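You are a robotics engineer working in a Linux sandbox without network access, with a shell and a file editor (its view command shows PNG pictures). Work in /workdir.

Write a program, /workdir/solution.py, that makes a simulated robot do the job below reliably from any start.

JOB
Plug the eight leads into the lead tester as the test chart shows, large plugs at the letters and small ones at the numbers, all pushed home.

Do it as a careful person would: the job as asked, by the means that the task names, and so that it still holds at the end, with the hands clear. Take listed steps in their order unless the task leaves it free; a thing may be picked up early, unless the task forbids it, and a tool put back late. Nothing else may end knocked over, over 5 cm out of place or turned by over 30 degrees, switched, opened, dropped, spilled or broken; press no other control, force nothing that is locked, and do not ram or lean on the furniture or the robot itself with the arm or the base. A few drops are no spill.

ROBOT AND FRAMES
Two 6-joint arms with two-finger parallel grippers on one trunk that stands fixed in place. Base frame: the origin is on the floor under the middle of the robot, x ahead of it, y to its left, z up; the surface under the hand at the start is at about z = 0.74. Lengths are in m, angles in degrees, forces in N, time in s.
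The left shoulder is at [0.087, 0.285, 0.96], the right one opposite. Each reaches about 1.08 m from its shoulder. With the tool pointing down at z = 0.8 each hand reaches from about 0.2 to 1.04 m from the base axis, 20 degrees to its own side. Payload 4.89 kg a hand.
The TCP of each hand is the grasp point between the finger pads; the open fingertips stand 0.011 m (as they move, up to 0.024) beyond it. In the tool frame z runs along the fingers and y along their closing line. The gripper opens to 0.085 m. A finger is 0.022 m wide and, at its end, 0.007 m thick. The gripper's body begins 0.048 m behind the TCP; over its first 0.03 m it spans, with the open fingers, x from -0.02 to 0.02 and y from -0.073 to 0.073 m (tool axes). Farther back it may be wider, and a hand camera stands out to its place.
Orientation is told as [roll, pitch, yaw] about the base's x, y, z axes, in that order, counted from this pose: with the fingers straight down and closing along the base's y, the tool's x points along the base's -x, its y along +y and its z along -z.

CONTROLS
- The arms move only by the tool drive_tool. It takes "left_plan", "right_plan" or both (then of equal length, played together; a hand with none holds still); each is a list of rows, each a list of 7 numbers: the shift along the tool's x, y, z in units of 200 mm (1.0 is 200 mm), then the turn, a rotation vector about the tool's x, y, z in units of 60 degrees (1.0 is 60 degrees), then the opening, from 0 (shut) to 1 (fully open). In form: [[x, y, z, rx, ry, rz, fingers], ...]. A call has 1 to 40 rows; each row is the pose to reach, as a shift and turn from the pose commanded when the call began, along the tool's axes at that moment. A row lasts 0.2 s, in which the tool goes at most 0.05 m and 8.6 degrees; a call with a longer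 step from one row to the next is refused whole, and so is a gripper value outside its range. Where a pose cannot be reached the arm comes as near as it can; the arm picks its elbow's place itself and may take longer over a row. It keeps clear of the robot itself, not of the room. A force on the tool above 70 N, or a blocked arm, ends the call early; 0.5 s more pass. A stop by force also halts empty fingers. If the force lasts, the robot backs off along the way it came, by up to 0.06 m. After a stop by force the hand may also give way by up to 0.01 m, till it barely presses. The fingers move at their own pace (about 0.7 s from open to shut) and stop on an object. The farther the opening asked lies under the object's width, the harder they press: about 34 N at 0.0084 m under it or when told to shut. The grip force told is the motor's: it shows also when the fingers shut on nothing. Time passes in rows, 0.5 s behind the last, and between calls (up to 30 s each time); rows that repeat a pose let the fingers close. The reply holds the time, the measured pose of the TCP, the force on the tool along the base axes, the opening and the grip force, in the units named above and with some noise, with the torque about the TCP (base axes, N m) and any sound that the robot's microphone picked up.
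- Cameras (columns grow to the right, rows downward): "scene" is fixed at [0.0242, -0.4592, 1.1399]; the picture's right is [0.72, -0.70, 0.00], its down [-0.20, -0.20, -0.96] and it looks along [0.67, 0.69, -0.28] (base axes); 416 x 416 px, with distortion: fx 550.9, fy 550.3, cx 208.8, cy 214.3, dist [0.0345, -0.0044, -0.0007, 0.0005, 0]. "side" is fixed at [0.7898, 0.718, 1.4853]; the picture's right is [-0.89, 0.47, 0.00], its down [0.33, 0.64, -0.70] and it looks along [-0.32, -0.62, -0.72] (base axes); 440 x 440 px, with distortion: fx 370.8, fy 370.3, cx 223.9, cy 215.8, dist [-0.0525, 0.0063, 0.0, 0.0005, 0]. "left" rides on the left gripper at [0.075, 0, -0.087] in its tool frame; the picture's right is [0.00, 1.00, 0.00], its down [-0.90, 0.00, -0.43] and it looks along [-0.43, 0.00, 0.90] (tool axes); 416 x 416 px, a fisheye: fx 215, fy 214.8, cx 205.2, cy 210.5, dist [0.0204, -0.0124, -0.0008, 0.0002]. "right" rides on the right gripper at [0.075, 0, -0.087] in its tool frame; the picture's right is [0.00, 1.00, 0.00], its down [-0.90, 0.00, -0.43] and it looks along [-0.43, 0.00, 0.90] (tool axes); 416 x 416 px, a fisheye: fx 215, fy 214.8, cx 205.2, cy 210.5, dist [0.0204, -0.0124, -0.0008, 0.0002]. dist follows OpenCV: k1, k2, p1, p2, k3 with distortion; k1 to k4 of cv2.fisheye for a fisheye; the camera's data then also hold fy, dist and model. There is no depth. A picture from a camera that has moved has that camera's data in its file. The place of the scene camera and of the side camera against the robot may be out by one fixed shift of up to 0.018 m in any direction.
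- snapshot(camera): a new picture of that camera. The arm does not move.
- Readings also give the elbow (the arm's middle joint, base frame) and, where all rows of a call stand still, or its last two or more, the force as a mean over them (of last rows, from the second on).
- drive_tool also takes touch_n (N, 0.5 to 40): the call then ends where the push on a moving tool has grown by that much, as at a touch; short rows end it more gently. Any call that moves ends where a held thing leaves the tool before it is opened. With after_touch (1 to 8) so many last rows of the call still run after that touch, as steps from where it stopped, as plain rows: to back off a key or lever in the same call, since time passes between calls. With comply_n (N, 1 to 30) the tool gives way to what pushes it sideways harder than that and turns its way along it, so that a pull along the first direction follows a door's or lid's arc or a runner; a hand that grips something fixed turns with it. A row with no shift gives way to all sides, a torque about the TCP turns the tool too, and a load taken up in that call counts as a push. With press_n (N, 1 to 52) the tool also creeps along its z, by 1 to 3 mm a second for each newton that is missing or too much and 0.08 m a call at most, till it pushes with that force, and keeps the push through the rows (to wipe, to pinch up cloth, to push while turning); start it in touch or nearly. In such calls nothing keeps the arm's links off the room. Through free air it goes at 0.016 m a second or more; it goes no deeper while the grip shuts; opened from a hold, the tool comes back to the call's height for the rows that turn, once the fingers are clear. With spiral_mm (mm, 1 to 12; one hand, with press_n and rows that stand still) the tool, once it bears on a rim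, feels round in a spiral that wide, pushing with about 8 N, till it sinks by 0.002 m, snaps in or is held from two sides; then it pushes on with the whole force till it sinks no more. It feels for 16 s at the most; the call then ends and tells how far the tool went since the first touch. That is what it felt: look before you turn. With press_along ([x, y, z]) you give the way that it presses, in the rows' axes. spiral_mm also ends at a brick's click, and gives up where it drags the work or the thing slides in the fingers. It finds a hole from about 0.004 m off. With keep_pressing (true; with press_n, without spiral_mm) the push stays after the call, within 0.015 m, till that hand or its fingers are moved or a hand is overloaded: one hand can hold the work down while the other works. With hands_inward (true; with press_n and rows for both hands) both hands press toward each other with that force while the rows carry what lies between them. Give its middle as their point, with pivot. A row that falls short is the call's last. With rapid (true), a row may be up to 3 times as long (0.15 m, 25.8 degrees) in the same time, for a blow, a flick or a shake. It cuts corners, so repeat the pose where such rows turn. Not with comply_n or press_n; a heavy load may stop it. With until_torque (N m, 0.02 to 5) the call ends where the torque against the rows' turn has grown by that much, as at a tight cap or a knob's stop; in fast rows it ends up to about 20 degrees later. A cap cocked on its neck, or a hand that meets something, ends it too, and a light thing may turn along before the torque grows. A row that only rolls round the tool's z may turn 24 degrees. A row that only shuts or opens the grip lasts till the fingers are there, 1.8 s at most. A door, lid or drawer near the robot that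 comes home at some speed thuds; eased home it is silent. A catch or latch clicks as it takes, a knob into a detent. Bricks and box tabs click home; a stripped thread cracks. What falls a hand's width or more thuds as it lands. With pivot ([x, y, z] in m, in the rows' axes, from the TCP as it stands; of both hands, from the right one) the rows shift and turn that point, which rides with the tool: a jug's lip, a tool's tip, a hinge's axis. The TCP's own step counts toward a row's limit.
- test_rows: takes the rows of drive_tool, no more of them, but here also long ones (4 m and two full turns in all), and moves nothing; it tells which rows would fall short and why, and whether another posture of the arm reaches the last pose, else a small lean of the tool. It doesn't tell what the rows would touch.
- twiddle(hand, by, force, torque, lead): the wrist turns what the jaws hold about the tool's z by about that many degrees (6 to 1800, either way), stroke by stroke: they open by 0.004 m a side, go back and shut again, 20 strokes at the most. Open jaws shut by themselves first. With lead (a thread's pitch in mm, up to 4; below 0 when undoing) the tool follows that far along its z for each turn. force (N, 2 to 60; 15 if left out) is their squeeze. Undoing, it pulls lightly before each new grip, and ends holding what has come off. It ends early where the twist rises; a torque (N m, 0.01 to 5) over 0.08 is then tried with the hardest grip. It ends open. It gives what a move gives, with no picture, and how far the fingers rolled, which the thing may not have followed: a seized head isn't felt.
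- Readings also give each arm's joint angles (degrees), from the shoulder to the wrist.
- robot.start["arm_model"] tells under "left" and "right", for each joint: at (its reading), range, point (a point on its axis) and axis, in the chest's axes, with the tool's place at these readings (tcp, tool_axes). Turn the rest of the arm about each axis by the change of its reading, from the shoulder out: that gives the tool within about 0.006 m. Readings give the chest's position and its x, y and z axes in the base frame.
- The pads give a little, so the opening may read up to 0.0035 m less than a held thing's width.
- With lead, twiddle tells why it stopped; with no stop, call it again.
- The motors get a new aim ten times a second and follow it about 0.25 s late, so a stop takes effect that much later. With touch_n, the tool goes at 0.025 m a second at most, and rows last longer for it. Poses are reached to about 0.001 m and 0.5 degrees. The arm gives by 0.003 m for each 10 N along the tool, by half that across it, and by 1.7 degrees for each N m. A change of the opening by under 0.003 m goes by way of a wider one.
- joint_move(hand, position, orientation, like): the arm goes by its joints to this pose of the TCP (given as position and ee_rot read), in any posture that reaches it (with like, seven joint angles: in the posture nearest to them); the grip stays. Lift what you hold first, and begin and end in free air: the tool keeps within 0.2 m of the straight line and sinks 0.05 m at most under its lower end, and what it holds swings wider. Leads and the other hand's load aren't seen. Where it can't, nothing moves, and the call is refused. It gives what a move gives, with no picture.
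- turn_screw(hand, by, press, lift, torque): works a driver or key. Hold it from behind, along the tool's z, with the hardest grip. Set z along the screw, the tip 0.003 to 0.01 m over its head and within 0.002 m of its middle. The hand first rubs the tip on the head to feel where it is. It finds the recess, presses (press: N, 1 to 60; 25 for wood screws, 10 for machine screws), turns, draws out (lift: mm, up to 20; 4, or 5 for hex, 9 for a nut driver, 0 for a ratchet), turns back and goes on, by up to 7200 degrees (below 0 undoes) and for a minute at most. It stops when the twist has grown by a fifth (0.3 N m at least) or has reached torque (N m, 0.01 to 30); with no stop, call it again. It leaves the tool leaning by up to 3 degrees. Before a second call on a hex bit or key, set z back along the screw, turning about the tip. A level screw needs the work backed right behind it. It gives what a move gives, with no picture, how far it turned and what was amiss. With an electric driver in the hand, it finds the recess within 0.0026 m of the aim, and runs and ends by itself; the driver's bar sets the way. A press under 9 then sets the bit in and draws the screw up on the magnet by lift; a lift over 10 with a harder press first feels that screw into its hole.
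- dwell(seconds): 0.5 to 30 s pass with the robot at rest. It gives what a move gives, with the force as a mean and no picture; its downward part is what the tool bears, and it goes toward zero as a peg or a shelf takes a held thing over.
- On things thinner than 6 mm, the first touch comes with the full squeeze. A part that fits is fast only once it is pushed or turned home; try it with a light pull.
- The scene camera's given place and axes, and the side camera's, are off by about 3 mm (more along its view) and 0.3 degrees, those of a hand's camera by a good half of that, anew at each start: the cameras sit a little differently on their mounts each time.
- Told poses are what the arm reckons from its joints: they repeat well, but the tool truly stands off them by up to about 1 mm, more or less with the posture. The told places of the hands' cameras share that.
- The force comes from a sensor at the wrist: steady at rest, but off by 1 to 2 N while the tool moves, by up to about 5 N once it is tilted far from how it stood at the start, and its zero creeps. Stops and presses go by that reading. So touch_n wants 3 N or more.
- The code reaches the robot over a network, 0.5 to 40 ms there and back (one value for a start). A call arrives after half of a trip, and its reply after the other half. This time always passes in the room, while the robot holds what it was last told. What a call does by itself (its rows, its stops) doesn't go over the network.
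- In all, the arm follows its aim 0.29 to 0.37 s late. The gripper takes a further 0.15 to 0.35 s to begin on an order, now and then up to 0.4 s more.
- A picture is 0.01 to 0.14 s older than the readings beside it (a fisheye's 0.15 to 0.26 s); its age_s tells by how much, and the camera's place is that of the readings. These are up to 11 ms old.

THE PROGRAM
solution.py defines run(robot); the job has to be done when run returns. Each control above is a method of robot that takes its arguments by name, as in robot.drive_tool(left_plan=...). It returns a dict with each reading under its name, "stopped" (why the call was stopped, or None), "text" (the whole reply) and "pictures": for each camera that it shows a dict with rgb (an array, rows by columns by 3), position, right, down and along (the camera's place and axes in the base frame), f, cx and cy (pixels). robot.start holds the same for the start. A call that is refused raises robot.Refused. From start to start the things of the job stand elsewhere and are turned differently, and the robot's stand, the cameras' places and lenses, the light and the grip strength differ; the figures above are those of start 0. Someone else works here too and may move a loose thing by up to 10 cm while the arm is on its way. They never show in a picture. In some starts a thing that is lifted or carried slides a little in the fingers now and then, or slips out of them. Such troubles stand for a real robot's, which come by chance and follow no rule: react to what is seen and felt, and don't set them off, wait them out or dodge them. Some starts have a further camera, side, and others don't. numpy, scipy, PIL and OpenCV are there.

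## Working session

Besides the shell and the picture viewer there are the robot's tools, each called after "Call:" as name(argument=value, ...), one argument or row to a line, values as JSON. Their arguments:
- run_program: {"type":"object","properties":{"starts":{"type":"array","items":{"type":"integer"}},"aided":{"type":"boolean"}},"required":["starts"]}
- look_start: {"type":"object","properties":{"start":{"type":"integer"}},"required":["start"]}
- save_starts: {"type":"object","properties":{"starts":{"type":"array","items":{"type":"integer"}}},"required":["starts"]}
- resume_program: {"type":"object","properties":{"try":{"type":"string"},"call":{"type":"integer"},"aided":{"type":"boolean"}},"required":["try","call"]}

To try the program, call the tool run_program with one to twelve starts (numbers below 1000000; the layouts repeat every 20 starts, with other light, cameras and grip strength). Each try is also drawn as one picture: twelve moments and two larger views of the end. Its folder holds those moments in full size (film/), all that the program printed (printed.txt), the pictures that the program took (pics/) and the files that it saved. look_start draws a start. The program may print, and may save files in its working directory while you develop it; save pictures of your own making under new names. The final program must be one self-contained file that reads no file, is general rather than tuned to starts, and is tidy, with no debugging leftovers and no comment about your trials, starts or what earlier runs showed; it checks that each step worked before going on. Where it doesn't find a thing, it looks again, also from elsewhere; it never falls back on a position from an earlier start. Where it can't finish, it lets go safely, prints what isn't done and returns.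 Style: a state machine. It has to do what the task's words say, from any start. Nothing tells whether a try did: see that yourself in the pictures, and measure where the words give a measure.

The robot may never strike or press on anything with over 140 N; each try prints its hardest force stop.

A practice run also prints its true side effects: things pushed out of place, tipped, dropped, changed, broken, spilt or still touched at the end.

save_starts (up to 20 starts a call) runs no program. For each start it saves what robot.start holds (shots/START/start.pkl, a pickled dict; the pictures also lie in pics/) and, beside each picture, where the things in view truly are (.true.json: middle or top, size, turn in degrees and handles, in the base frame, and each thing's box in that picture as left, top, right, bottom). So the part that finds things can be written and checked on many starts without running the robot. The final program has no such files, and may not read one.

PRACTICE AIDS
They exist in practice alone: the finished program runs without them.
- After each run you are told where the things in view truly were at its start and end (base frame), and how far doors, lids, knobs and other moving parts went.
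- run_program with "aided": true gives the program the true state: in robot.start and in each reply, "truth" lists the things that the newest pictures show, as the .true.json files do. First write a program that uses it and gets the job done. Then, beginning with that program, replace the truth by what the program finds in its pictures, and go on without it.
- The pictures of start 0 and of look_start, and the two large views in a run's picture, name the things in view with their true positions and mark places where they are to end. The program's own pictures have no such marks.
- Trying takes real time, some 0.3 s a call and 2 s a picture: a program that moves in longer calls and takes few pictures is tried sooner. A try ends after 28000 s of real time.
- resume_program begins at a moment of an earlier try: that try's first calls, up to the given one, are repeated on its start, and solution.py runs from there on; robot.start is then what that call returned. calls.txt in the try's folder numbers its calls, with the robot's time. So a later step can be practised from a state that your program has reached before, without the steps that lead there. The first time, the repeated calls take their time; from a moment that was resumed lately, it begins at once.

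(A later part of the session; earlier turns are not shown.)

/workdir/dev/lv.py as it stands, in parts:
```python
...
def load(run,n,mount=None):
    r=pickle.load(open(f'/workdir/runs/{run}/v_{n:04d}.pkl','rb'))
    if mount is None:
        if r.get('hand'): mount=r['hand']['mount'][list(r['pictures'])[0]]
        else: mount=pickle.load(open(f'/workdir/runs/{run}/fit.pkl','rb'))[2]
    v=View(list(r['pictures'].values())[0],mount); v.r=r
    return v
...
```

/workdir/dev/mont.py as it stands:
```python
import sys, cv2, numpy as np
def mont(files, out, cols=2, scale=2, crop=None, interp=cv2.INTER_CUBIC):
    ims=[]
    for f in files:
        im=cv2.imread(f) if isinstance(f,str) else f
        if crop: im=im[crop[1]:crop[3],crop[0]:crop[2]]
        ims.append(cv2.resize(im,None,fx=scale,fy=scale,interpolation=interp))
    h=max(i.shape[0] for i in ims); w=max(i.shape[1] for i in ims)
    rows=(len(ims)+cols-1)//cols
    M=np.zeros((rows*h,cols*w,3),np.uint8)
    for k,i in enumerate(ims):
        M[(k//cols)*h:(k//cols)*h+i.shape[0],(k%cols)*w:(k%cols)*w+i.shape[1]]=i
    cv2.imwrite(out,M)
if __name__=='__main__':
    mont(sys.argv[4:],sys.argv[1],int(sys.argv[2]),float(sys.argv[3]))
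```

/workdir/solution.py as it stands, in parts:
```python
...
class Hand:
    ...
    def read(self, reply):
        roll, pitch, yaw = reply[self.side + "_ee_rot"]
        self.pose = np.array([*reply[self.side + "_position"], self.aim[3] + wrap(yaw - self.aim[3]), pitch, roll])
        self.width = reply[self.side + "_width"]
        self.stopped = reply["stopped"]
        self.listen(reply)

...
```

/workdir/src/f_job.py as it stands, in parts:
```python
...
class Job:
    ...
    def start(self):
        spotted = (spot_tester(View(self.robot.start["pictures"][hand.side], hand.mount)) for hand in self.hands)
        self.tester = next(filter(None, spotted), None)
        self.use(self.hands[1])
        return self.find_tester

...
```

View /workdir/v/a.png

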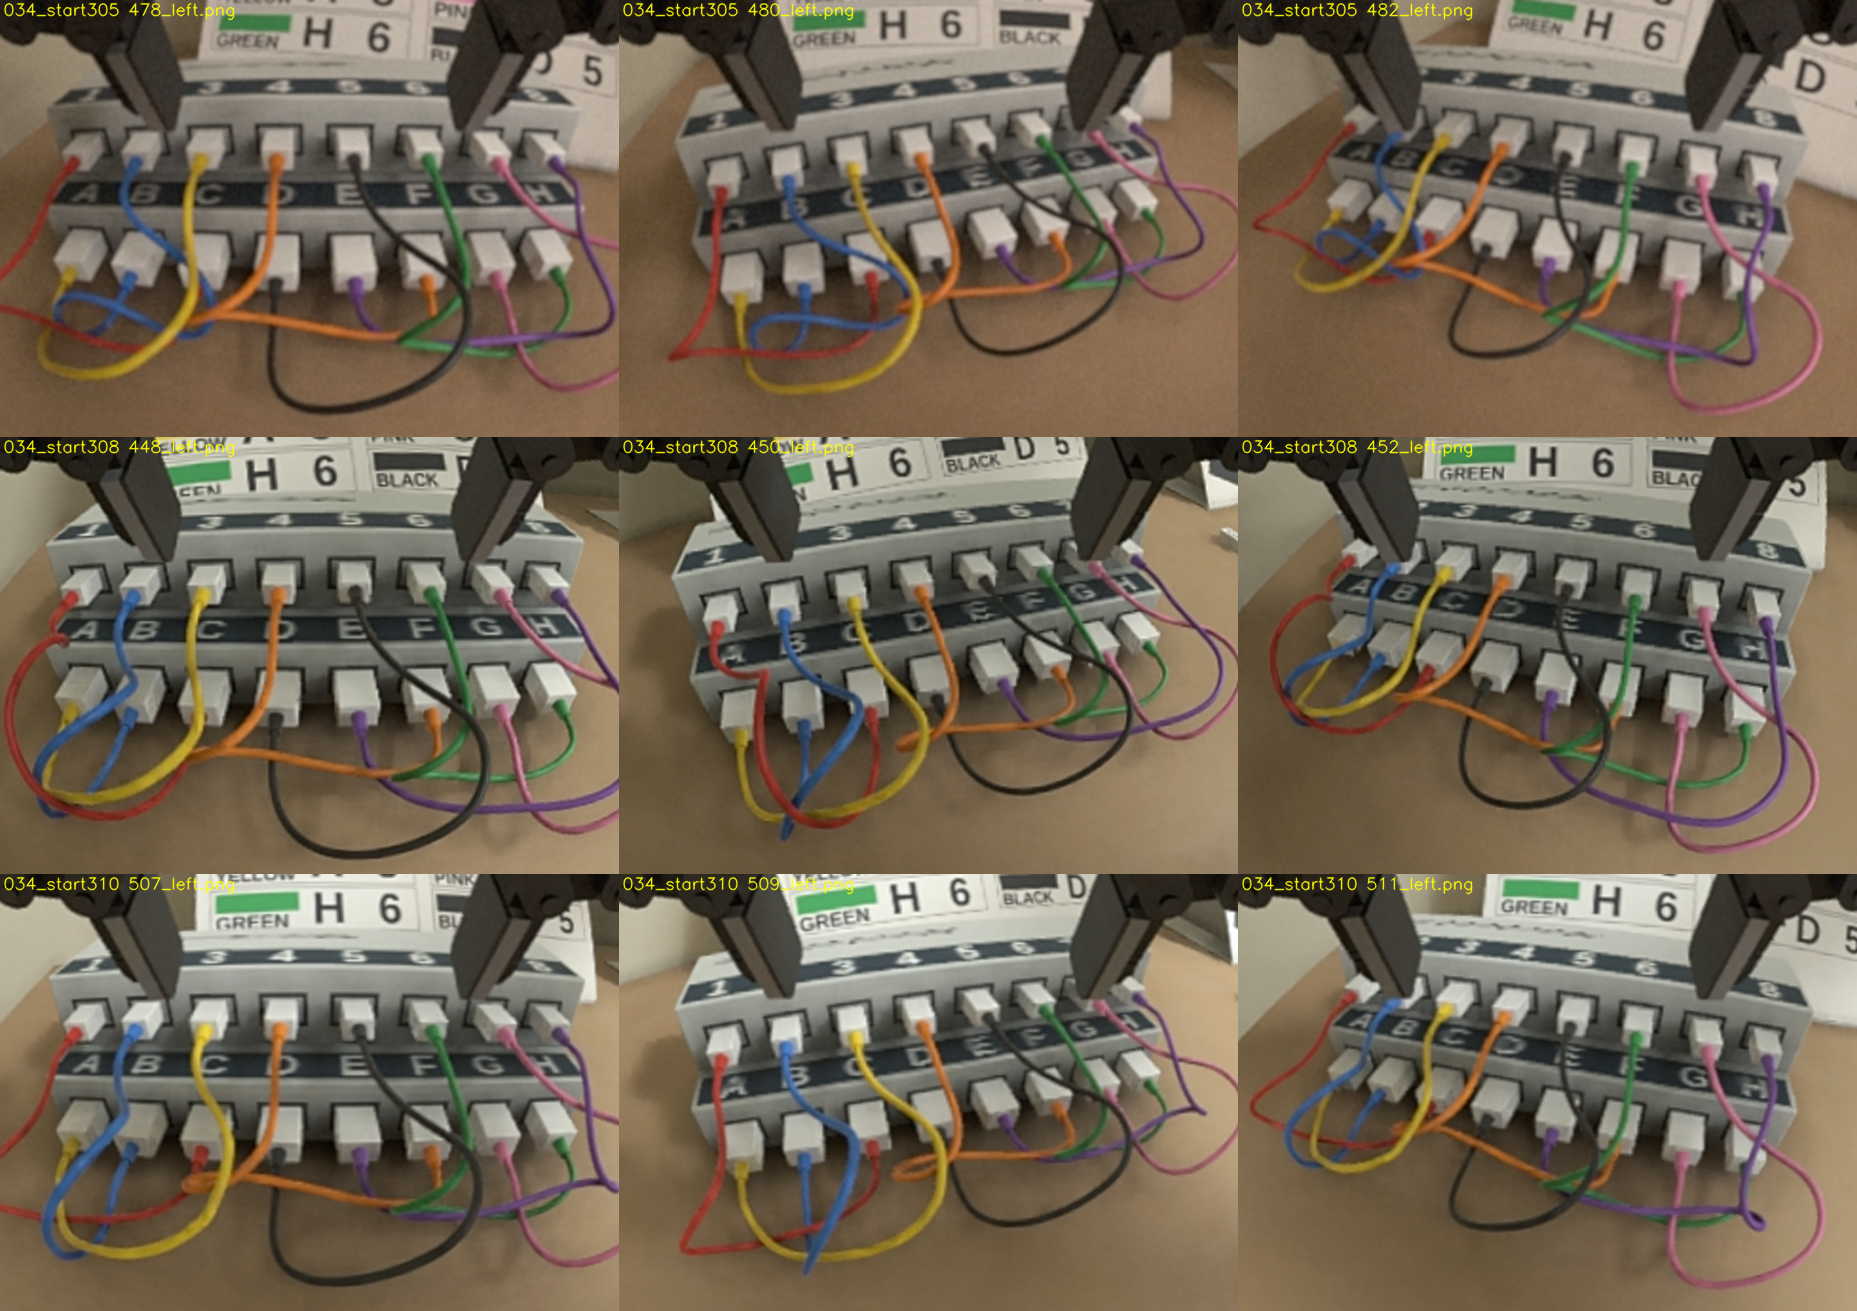

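View /workdir/v/b.png

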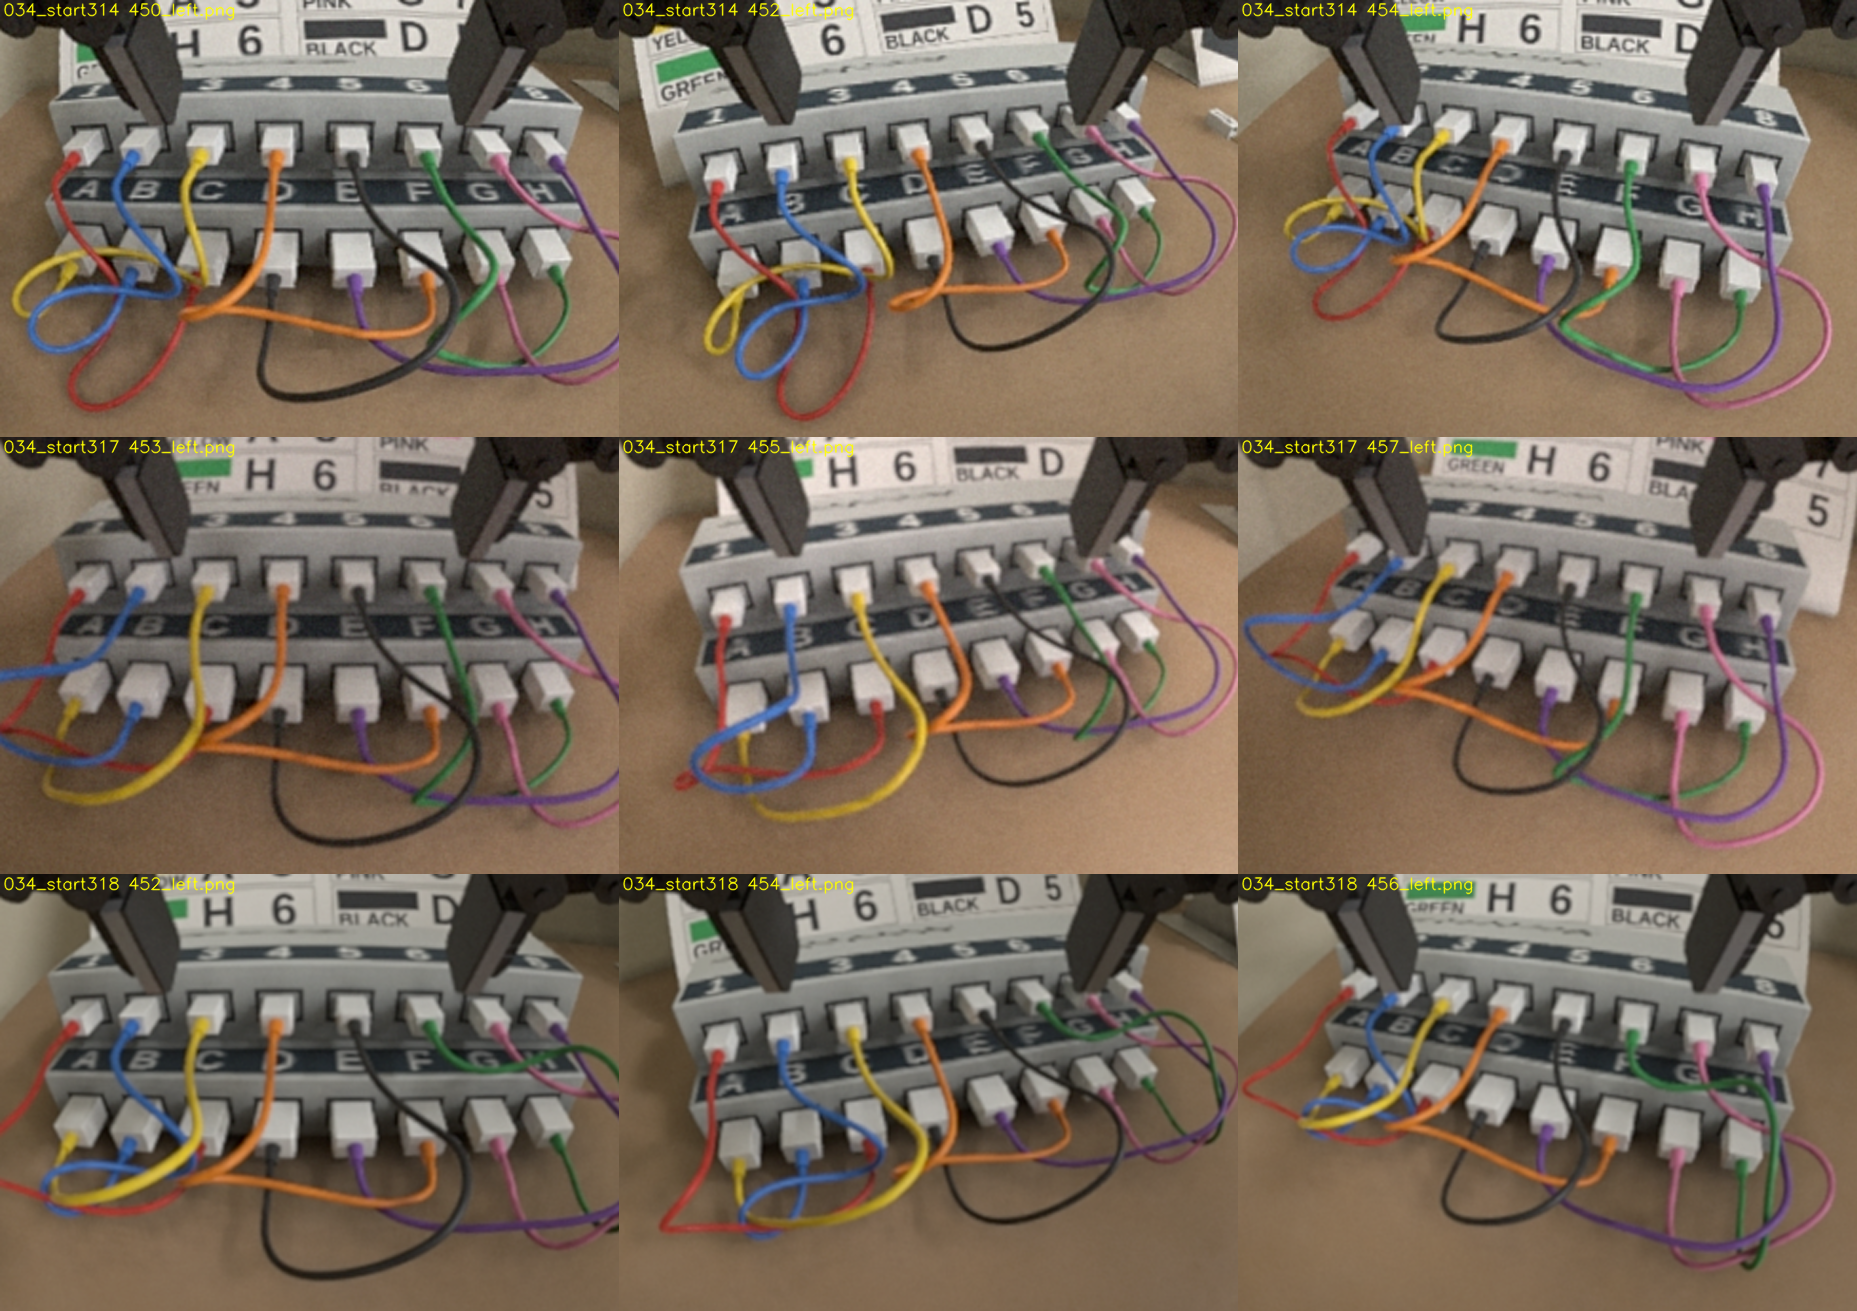

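```bash
cd /workdir/dev; cat > retries.py <<'EOF'
import glob,json,cv2,numpy as np
from mont import mont
ims=[]
for run in sorted(glob.glob('/workdir/runs/03[34]_*')):
    ps=[p for p in sorted(glob.glob(run+'/pics/*.json'),key=lambda p:int(p.split('/')[-1].split('_')[0])) if int(p.split('/')[-1].split('_')[0])>0]
    s=''
    for p in ps:
        j=json.load(open(p)); z=j['position'][2]
        s+= 'H' if z>1.15 else 'h' if abs(z-0.997)<0.0035 else 'o' if abs(z-0.99)<0.0035 else 'i' if 0.948<z<0.975 else 'P' if z<0.88 else 'p' if 0.914<z<0.9185 else '.'
    print(run[-12:],s)
    import re
    for m in re.finditer(r'ii(?!HP|hp)',s):
        k=m.start()
        if k<12 or k>len(s)-8: continue
        for p in ps[k:k+6]:
            im=cv2.imread(p[:-4]+'png')[::-1,::-1][90:330,88:328]
            im=cv2.resize(np.uint8(255*(im/255)**0.8),None,fx=1.3,fy=1.3,interpolation=cv2.INTER_CUBIC)
            cv2.putText(im,run[-3:]+' '+p.split('/')[-1][:-5]+' '+s[ps.index(p)],(3,15),0,0.5,(0,255,255),1,cv2.LINE_AA); ims.append(im)
print(len(ims)//6); mont(ims,'/workdir/v/a.png',6,1)
EOF
python retries.py
```

```text
033_start200 ..........ooooooiiHPoooiiHPoooiiHPoooiiHPoooiiHPoooiiHPoooiiHPoooiiHPoiihpoiihpoiih.oiihpoiih.oiihpoiihpoiihp.....
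033_start203 ..........ooooooiiHPoooiiHPoooiiHPoooiiHPoooiiHPoooiiHPoooiiHPoooiiHPoiih.oiih.oiihpoiih.oiihpoiihpoiih.oiih......
033_start209 ..........ooooooiiHPoooiiHPoooiiHPoooiiHPoooiiHPoooiiHPoooiiHPoooiiHPoiihpoiioiihpoiihpoiihpoiihpoiihpoiihpoiihp.....
033_start212 ..p.......ooooooiiHPoooiiHPoooiiHPoooiiHPoooiiHPoooiiHPoooiiHPoooiiHPoiihpoiioiihpoiihpoiihpoiihpoiihpoiihpoiihp.....
033_start213 ..........ooooooiiHPoooiiHPoooiiHPoooiiHPoooiiHPoooiiHPoooiiHPoooiiHPoiihpoiihpoiihpoiihpoiihpoiihpoiih.oiih......
033_start216 ..........ooooooiiHPoooiiHPoooiiHPoooiiHPoooiiHPoooiiHPoooiiHPoooiiHPoiihpoiihpoiihpoiih.oiihpoiihpoiihpoiih......
034_start305 ..p.......ooooooiiHPoooiiHPoooiiHPooooooiioooiiHPoooiiHPoooiiHPoooiiHPoooiiHPoiih.oiihpoiihpoiih.oiihpoiih.oiihpoiih......
034_start308 ..........ooooooiiHPoooiiHPoooiiHPoooiiHPoooiiHPoooiiHPoooiiHPoooiiHPoiihpoiihpoiihpoiihpoiih.oiihpoiihpoiih......
034_start310 ..........ooooooiiHPoooiiHPoooiiHPoooiioooiiHPoooiiHPoooiiHPoooiiHPoooiiHPoiihpoiihpoiihpoiih.oiihpoiioiihpoiioiih.oiihp.....
034_start314 ..........ooooooiiHPoooiiHPoooiiHPoooiiHPoooiiHPoooiiHPoooiiHPoooiiHPoiih.oiihpoiihpoiih.oiihpoiih.oiih.oiih......
034_start317 ..........ooooooiiHPoooiiHPoooiiHPoooiiHPoooiiHPoooiiHPoooiiHPoooiiHPoiihpoiihpoiihpoiihpoiih.oiih.oiih.oiih......
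034_start318 ..........ooooooiiHPoooiiHPoooiiHPoooiiHPoooiiHPoooiiHPoooiiHPoooiiHPoiihpoiihpoiih.oiihpoiihpoiihpoiihpoiih......
36
```

View /workdir/v/a.png

```text
read_image /workdir/v/a.png failed: ret.returncode=1, ret.stderr=b'convert: the picture is 1872x11232 pixels; each side may be at most 4096\n'
```

```bash
cd /workdir/dev; sed -i "s/r'ii(?!HP|hp)'/r'iio'/; s/for p in ps\[k:k+6\]/for p in ps[k-1:k+5]/" retries.py; python retries.py | tail -1; cd ..; for r in 033_start209:71 ; do :; done; python - <<'EOF'
import glob,json,re
# calls between the second close view and the next picture, for each retry
for run in sorted(glob.glob('/workdir/runs/03[34]_*')):
    ps=[p for p in sorted(glob.glob(run+'/pics/*.json'),key=lambda p:int(p.split('/')[-1].split('_')[0])) if int(p.split('/')[-1].split('_')[0])>0]
    z=[json.load(open(p))['position'][2] for p in ps]
    calls=[l.split() for l in open(run+'/calls.txt') if l[0].isdigit()]
    snaps=[i for i,c in enumerate(calls) if c[-1]=='snapshot']
    assert len(snaps)==len(ps),(len(snaps),len(ps))
    for k in range(12,len(ps)-8):
        if all(0.948<v<0.975 for v in z[k:k+2]) and abs(z[k+2]-0.99)<0.0035:
            t=[float(c[1]) for c in calls[snaps[k+1]:snaps[k+2]]]
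            print(run[-3:],calls[snaps[k+1]][:2],[round(b-a,1) for a,b in zip(t,t[1:])])
EOF
```

```text
6
209 ['256', '547.0'] [1.8, 1.2, 2.3, 1.2, 0.9, 3.6, 0.9, 2.2, 1.3, 1.8, 3.4]
212 ['254', '526.4'] [1.8, 1.2, 2.2, 0.9, 1.4, 0.8, 2.2, 1.2, 1.6, 4.3, 0.8, 2.2, 1.4, 1.8, 3.3]
305 ['119', '240.4'] [1.8, 1.3, 2.2, 1.3, 1.2, 14.2, 3.5, 2.8, 2.3, 1.4, 2.7, 1.5]
310 ['113', '228.9'] [1.8, 1.2, 2.2, 1.2, 0.9, 3.7, 0.8, 2.2, 1.2, 1.9, 2.8]
310 ['357', '759.2'] [1.8, 1.2, 1.0, 0.8, 1.7, 0.8, 2.2, 1.2, 1.1, 3.6, 0.9, 2.2, 1.2, 1.9, 4.4, 1.4]
310 ['399', '837.2'] [1.7, 1.3, 2.2, 1.2, 0.8, 3.8, 0.8, 2.2, 1.2, 1.9, 4.2, 1.4]
```

View /workdir/v/a.png

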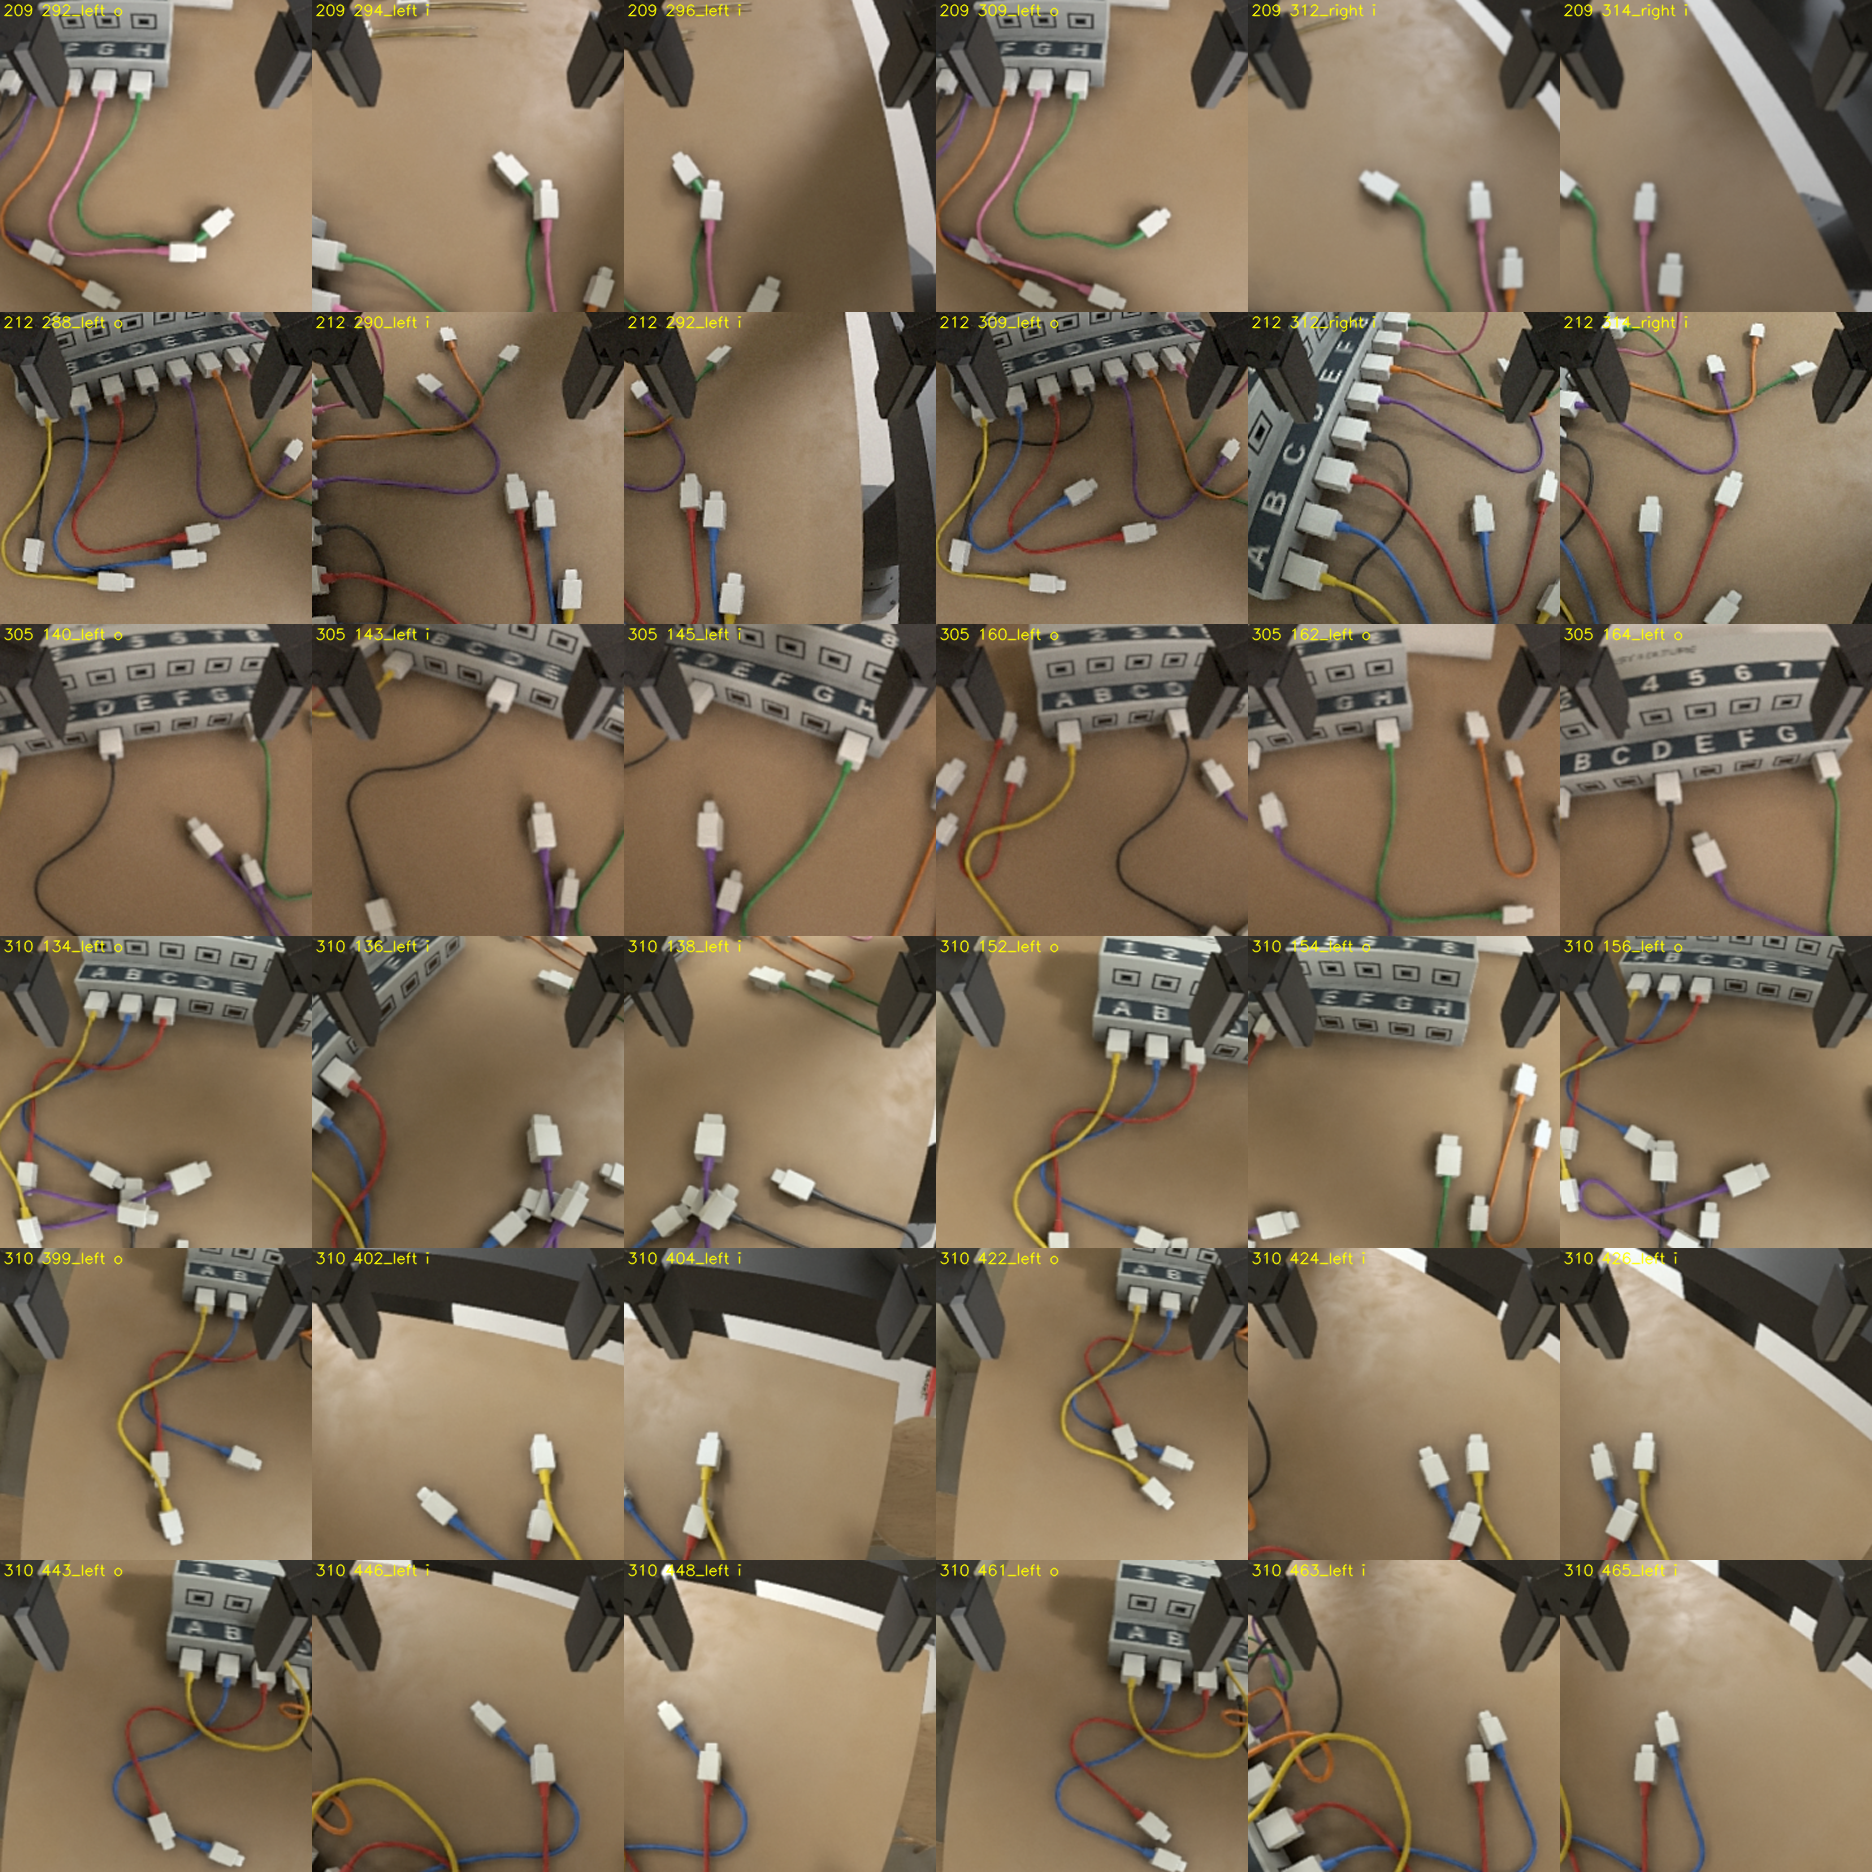

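```bash
cd /workdir && md5sum solution.py && wc -l solution.py && python3 -c "import ast;ast.parse(open('solution.py').read());print('parses')" && grep -nE "open\(|pickle|imwrite|imread|\.save\(|np\.load|truth" solution.py; grep -nE "^(import|from) " solution.py
```

```text
dc5ffd8af04b5cb7a5fed789f8fc517c  solution.py
1334 solution.py
parses
1:import collections
2:import copy
3:import functools
4:import itertools
5:import math
7:import cv2
8:import numpy as np
9:from scipy.optimize import least_squares, linear_sum_assignment
10:from scipy.spatial.transform import Rotation
11:from scipy.special import ndtr
```

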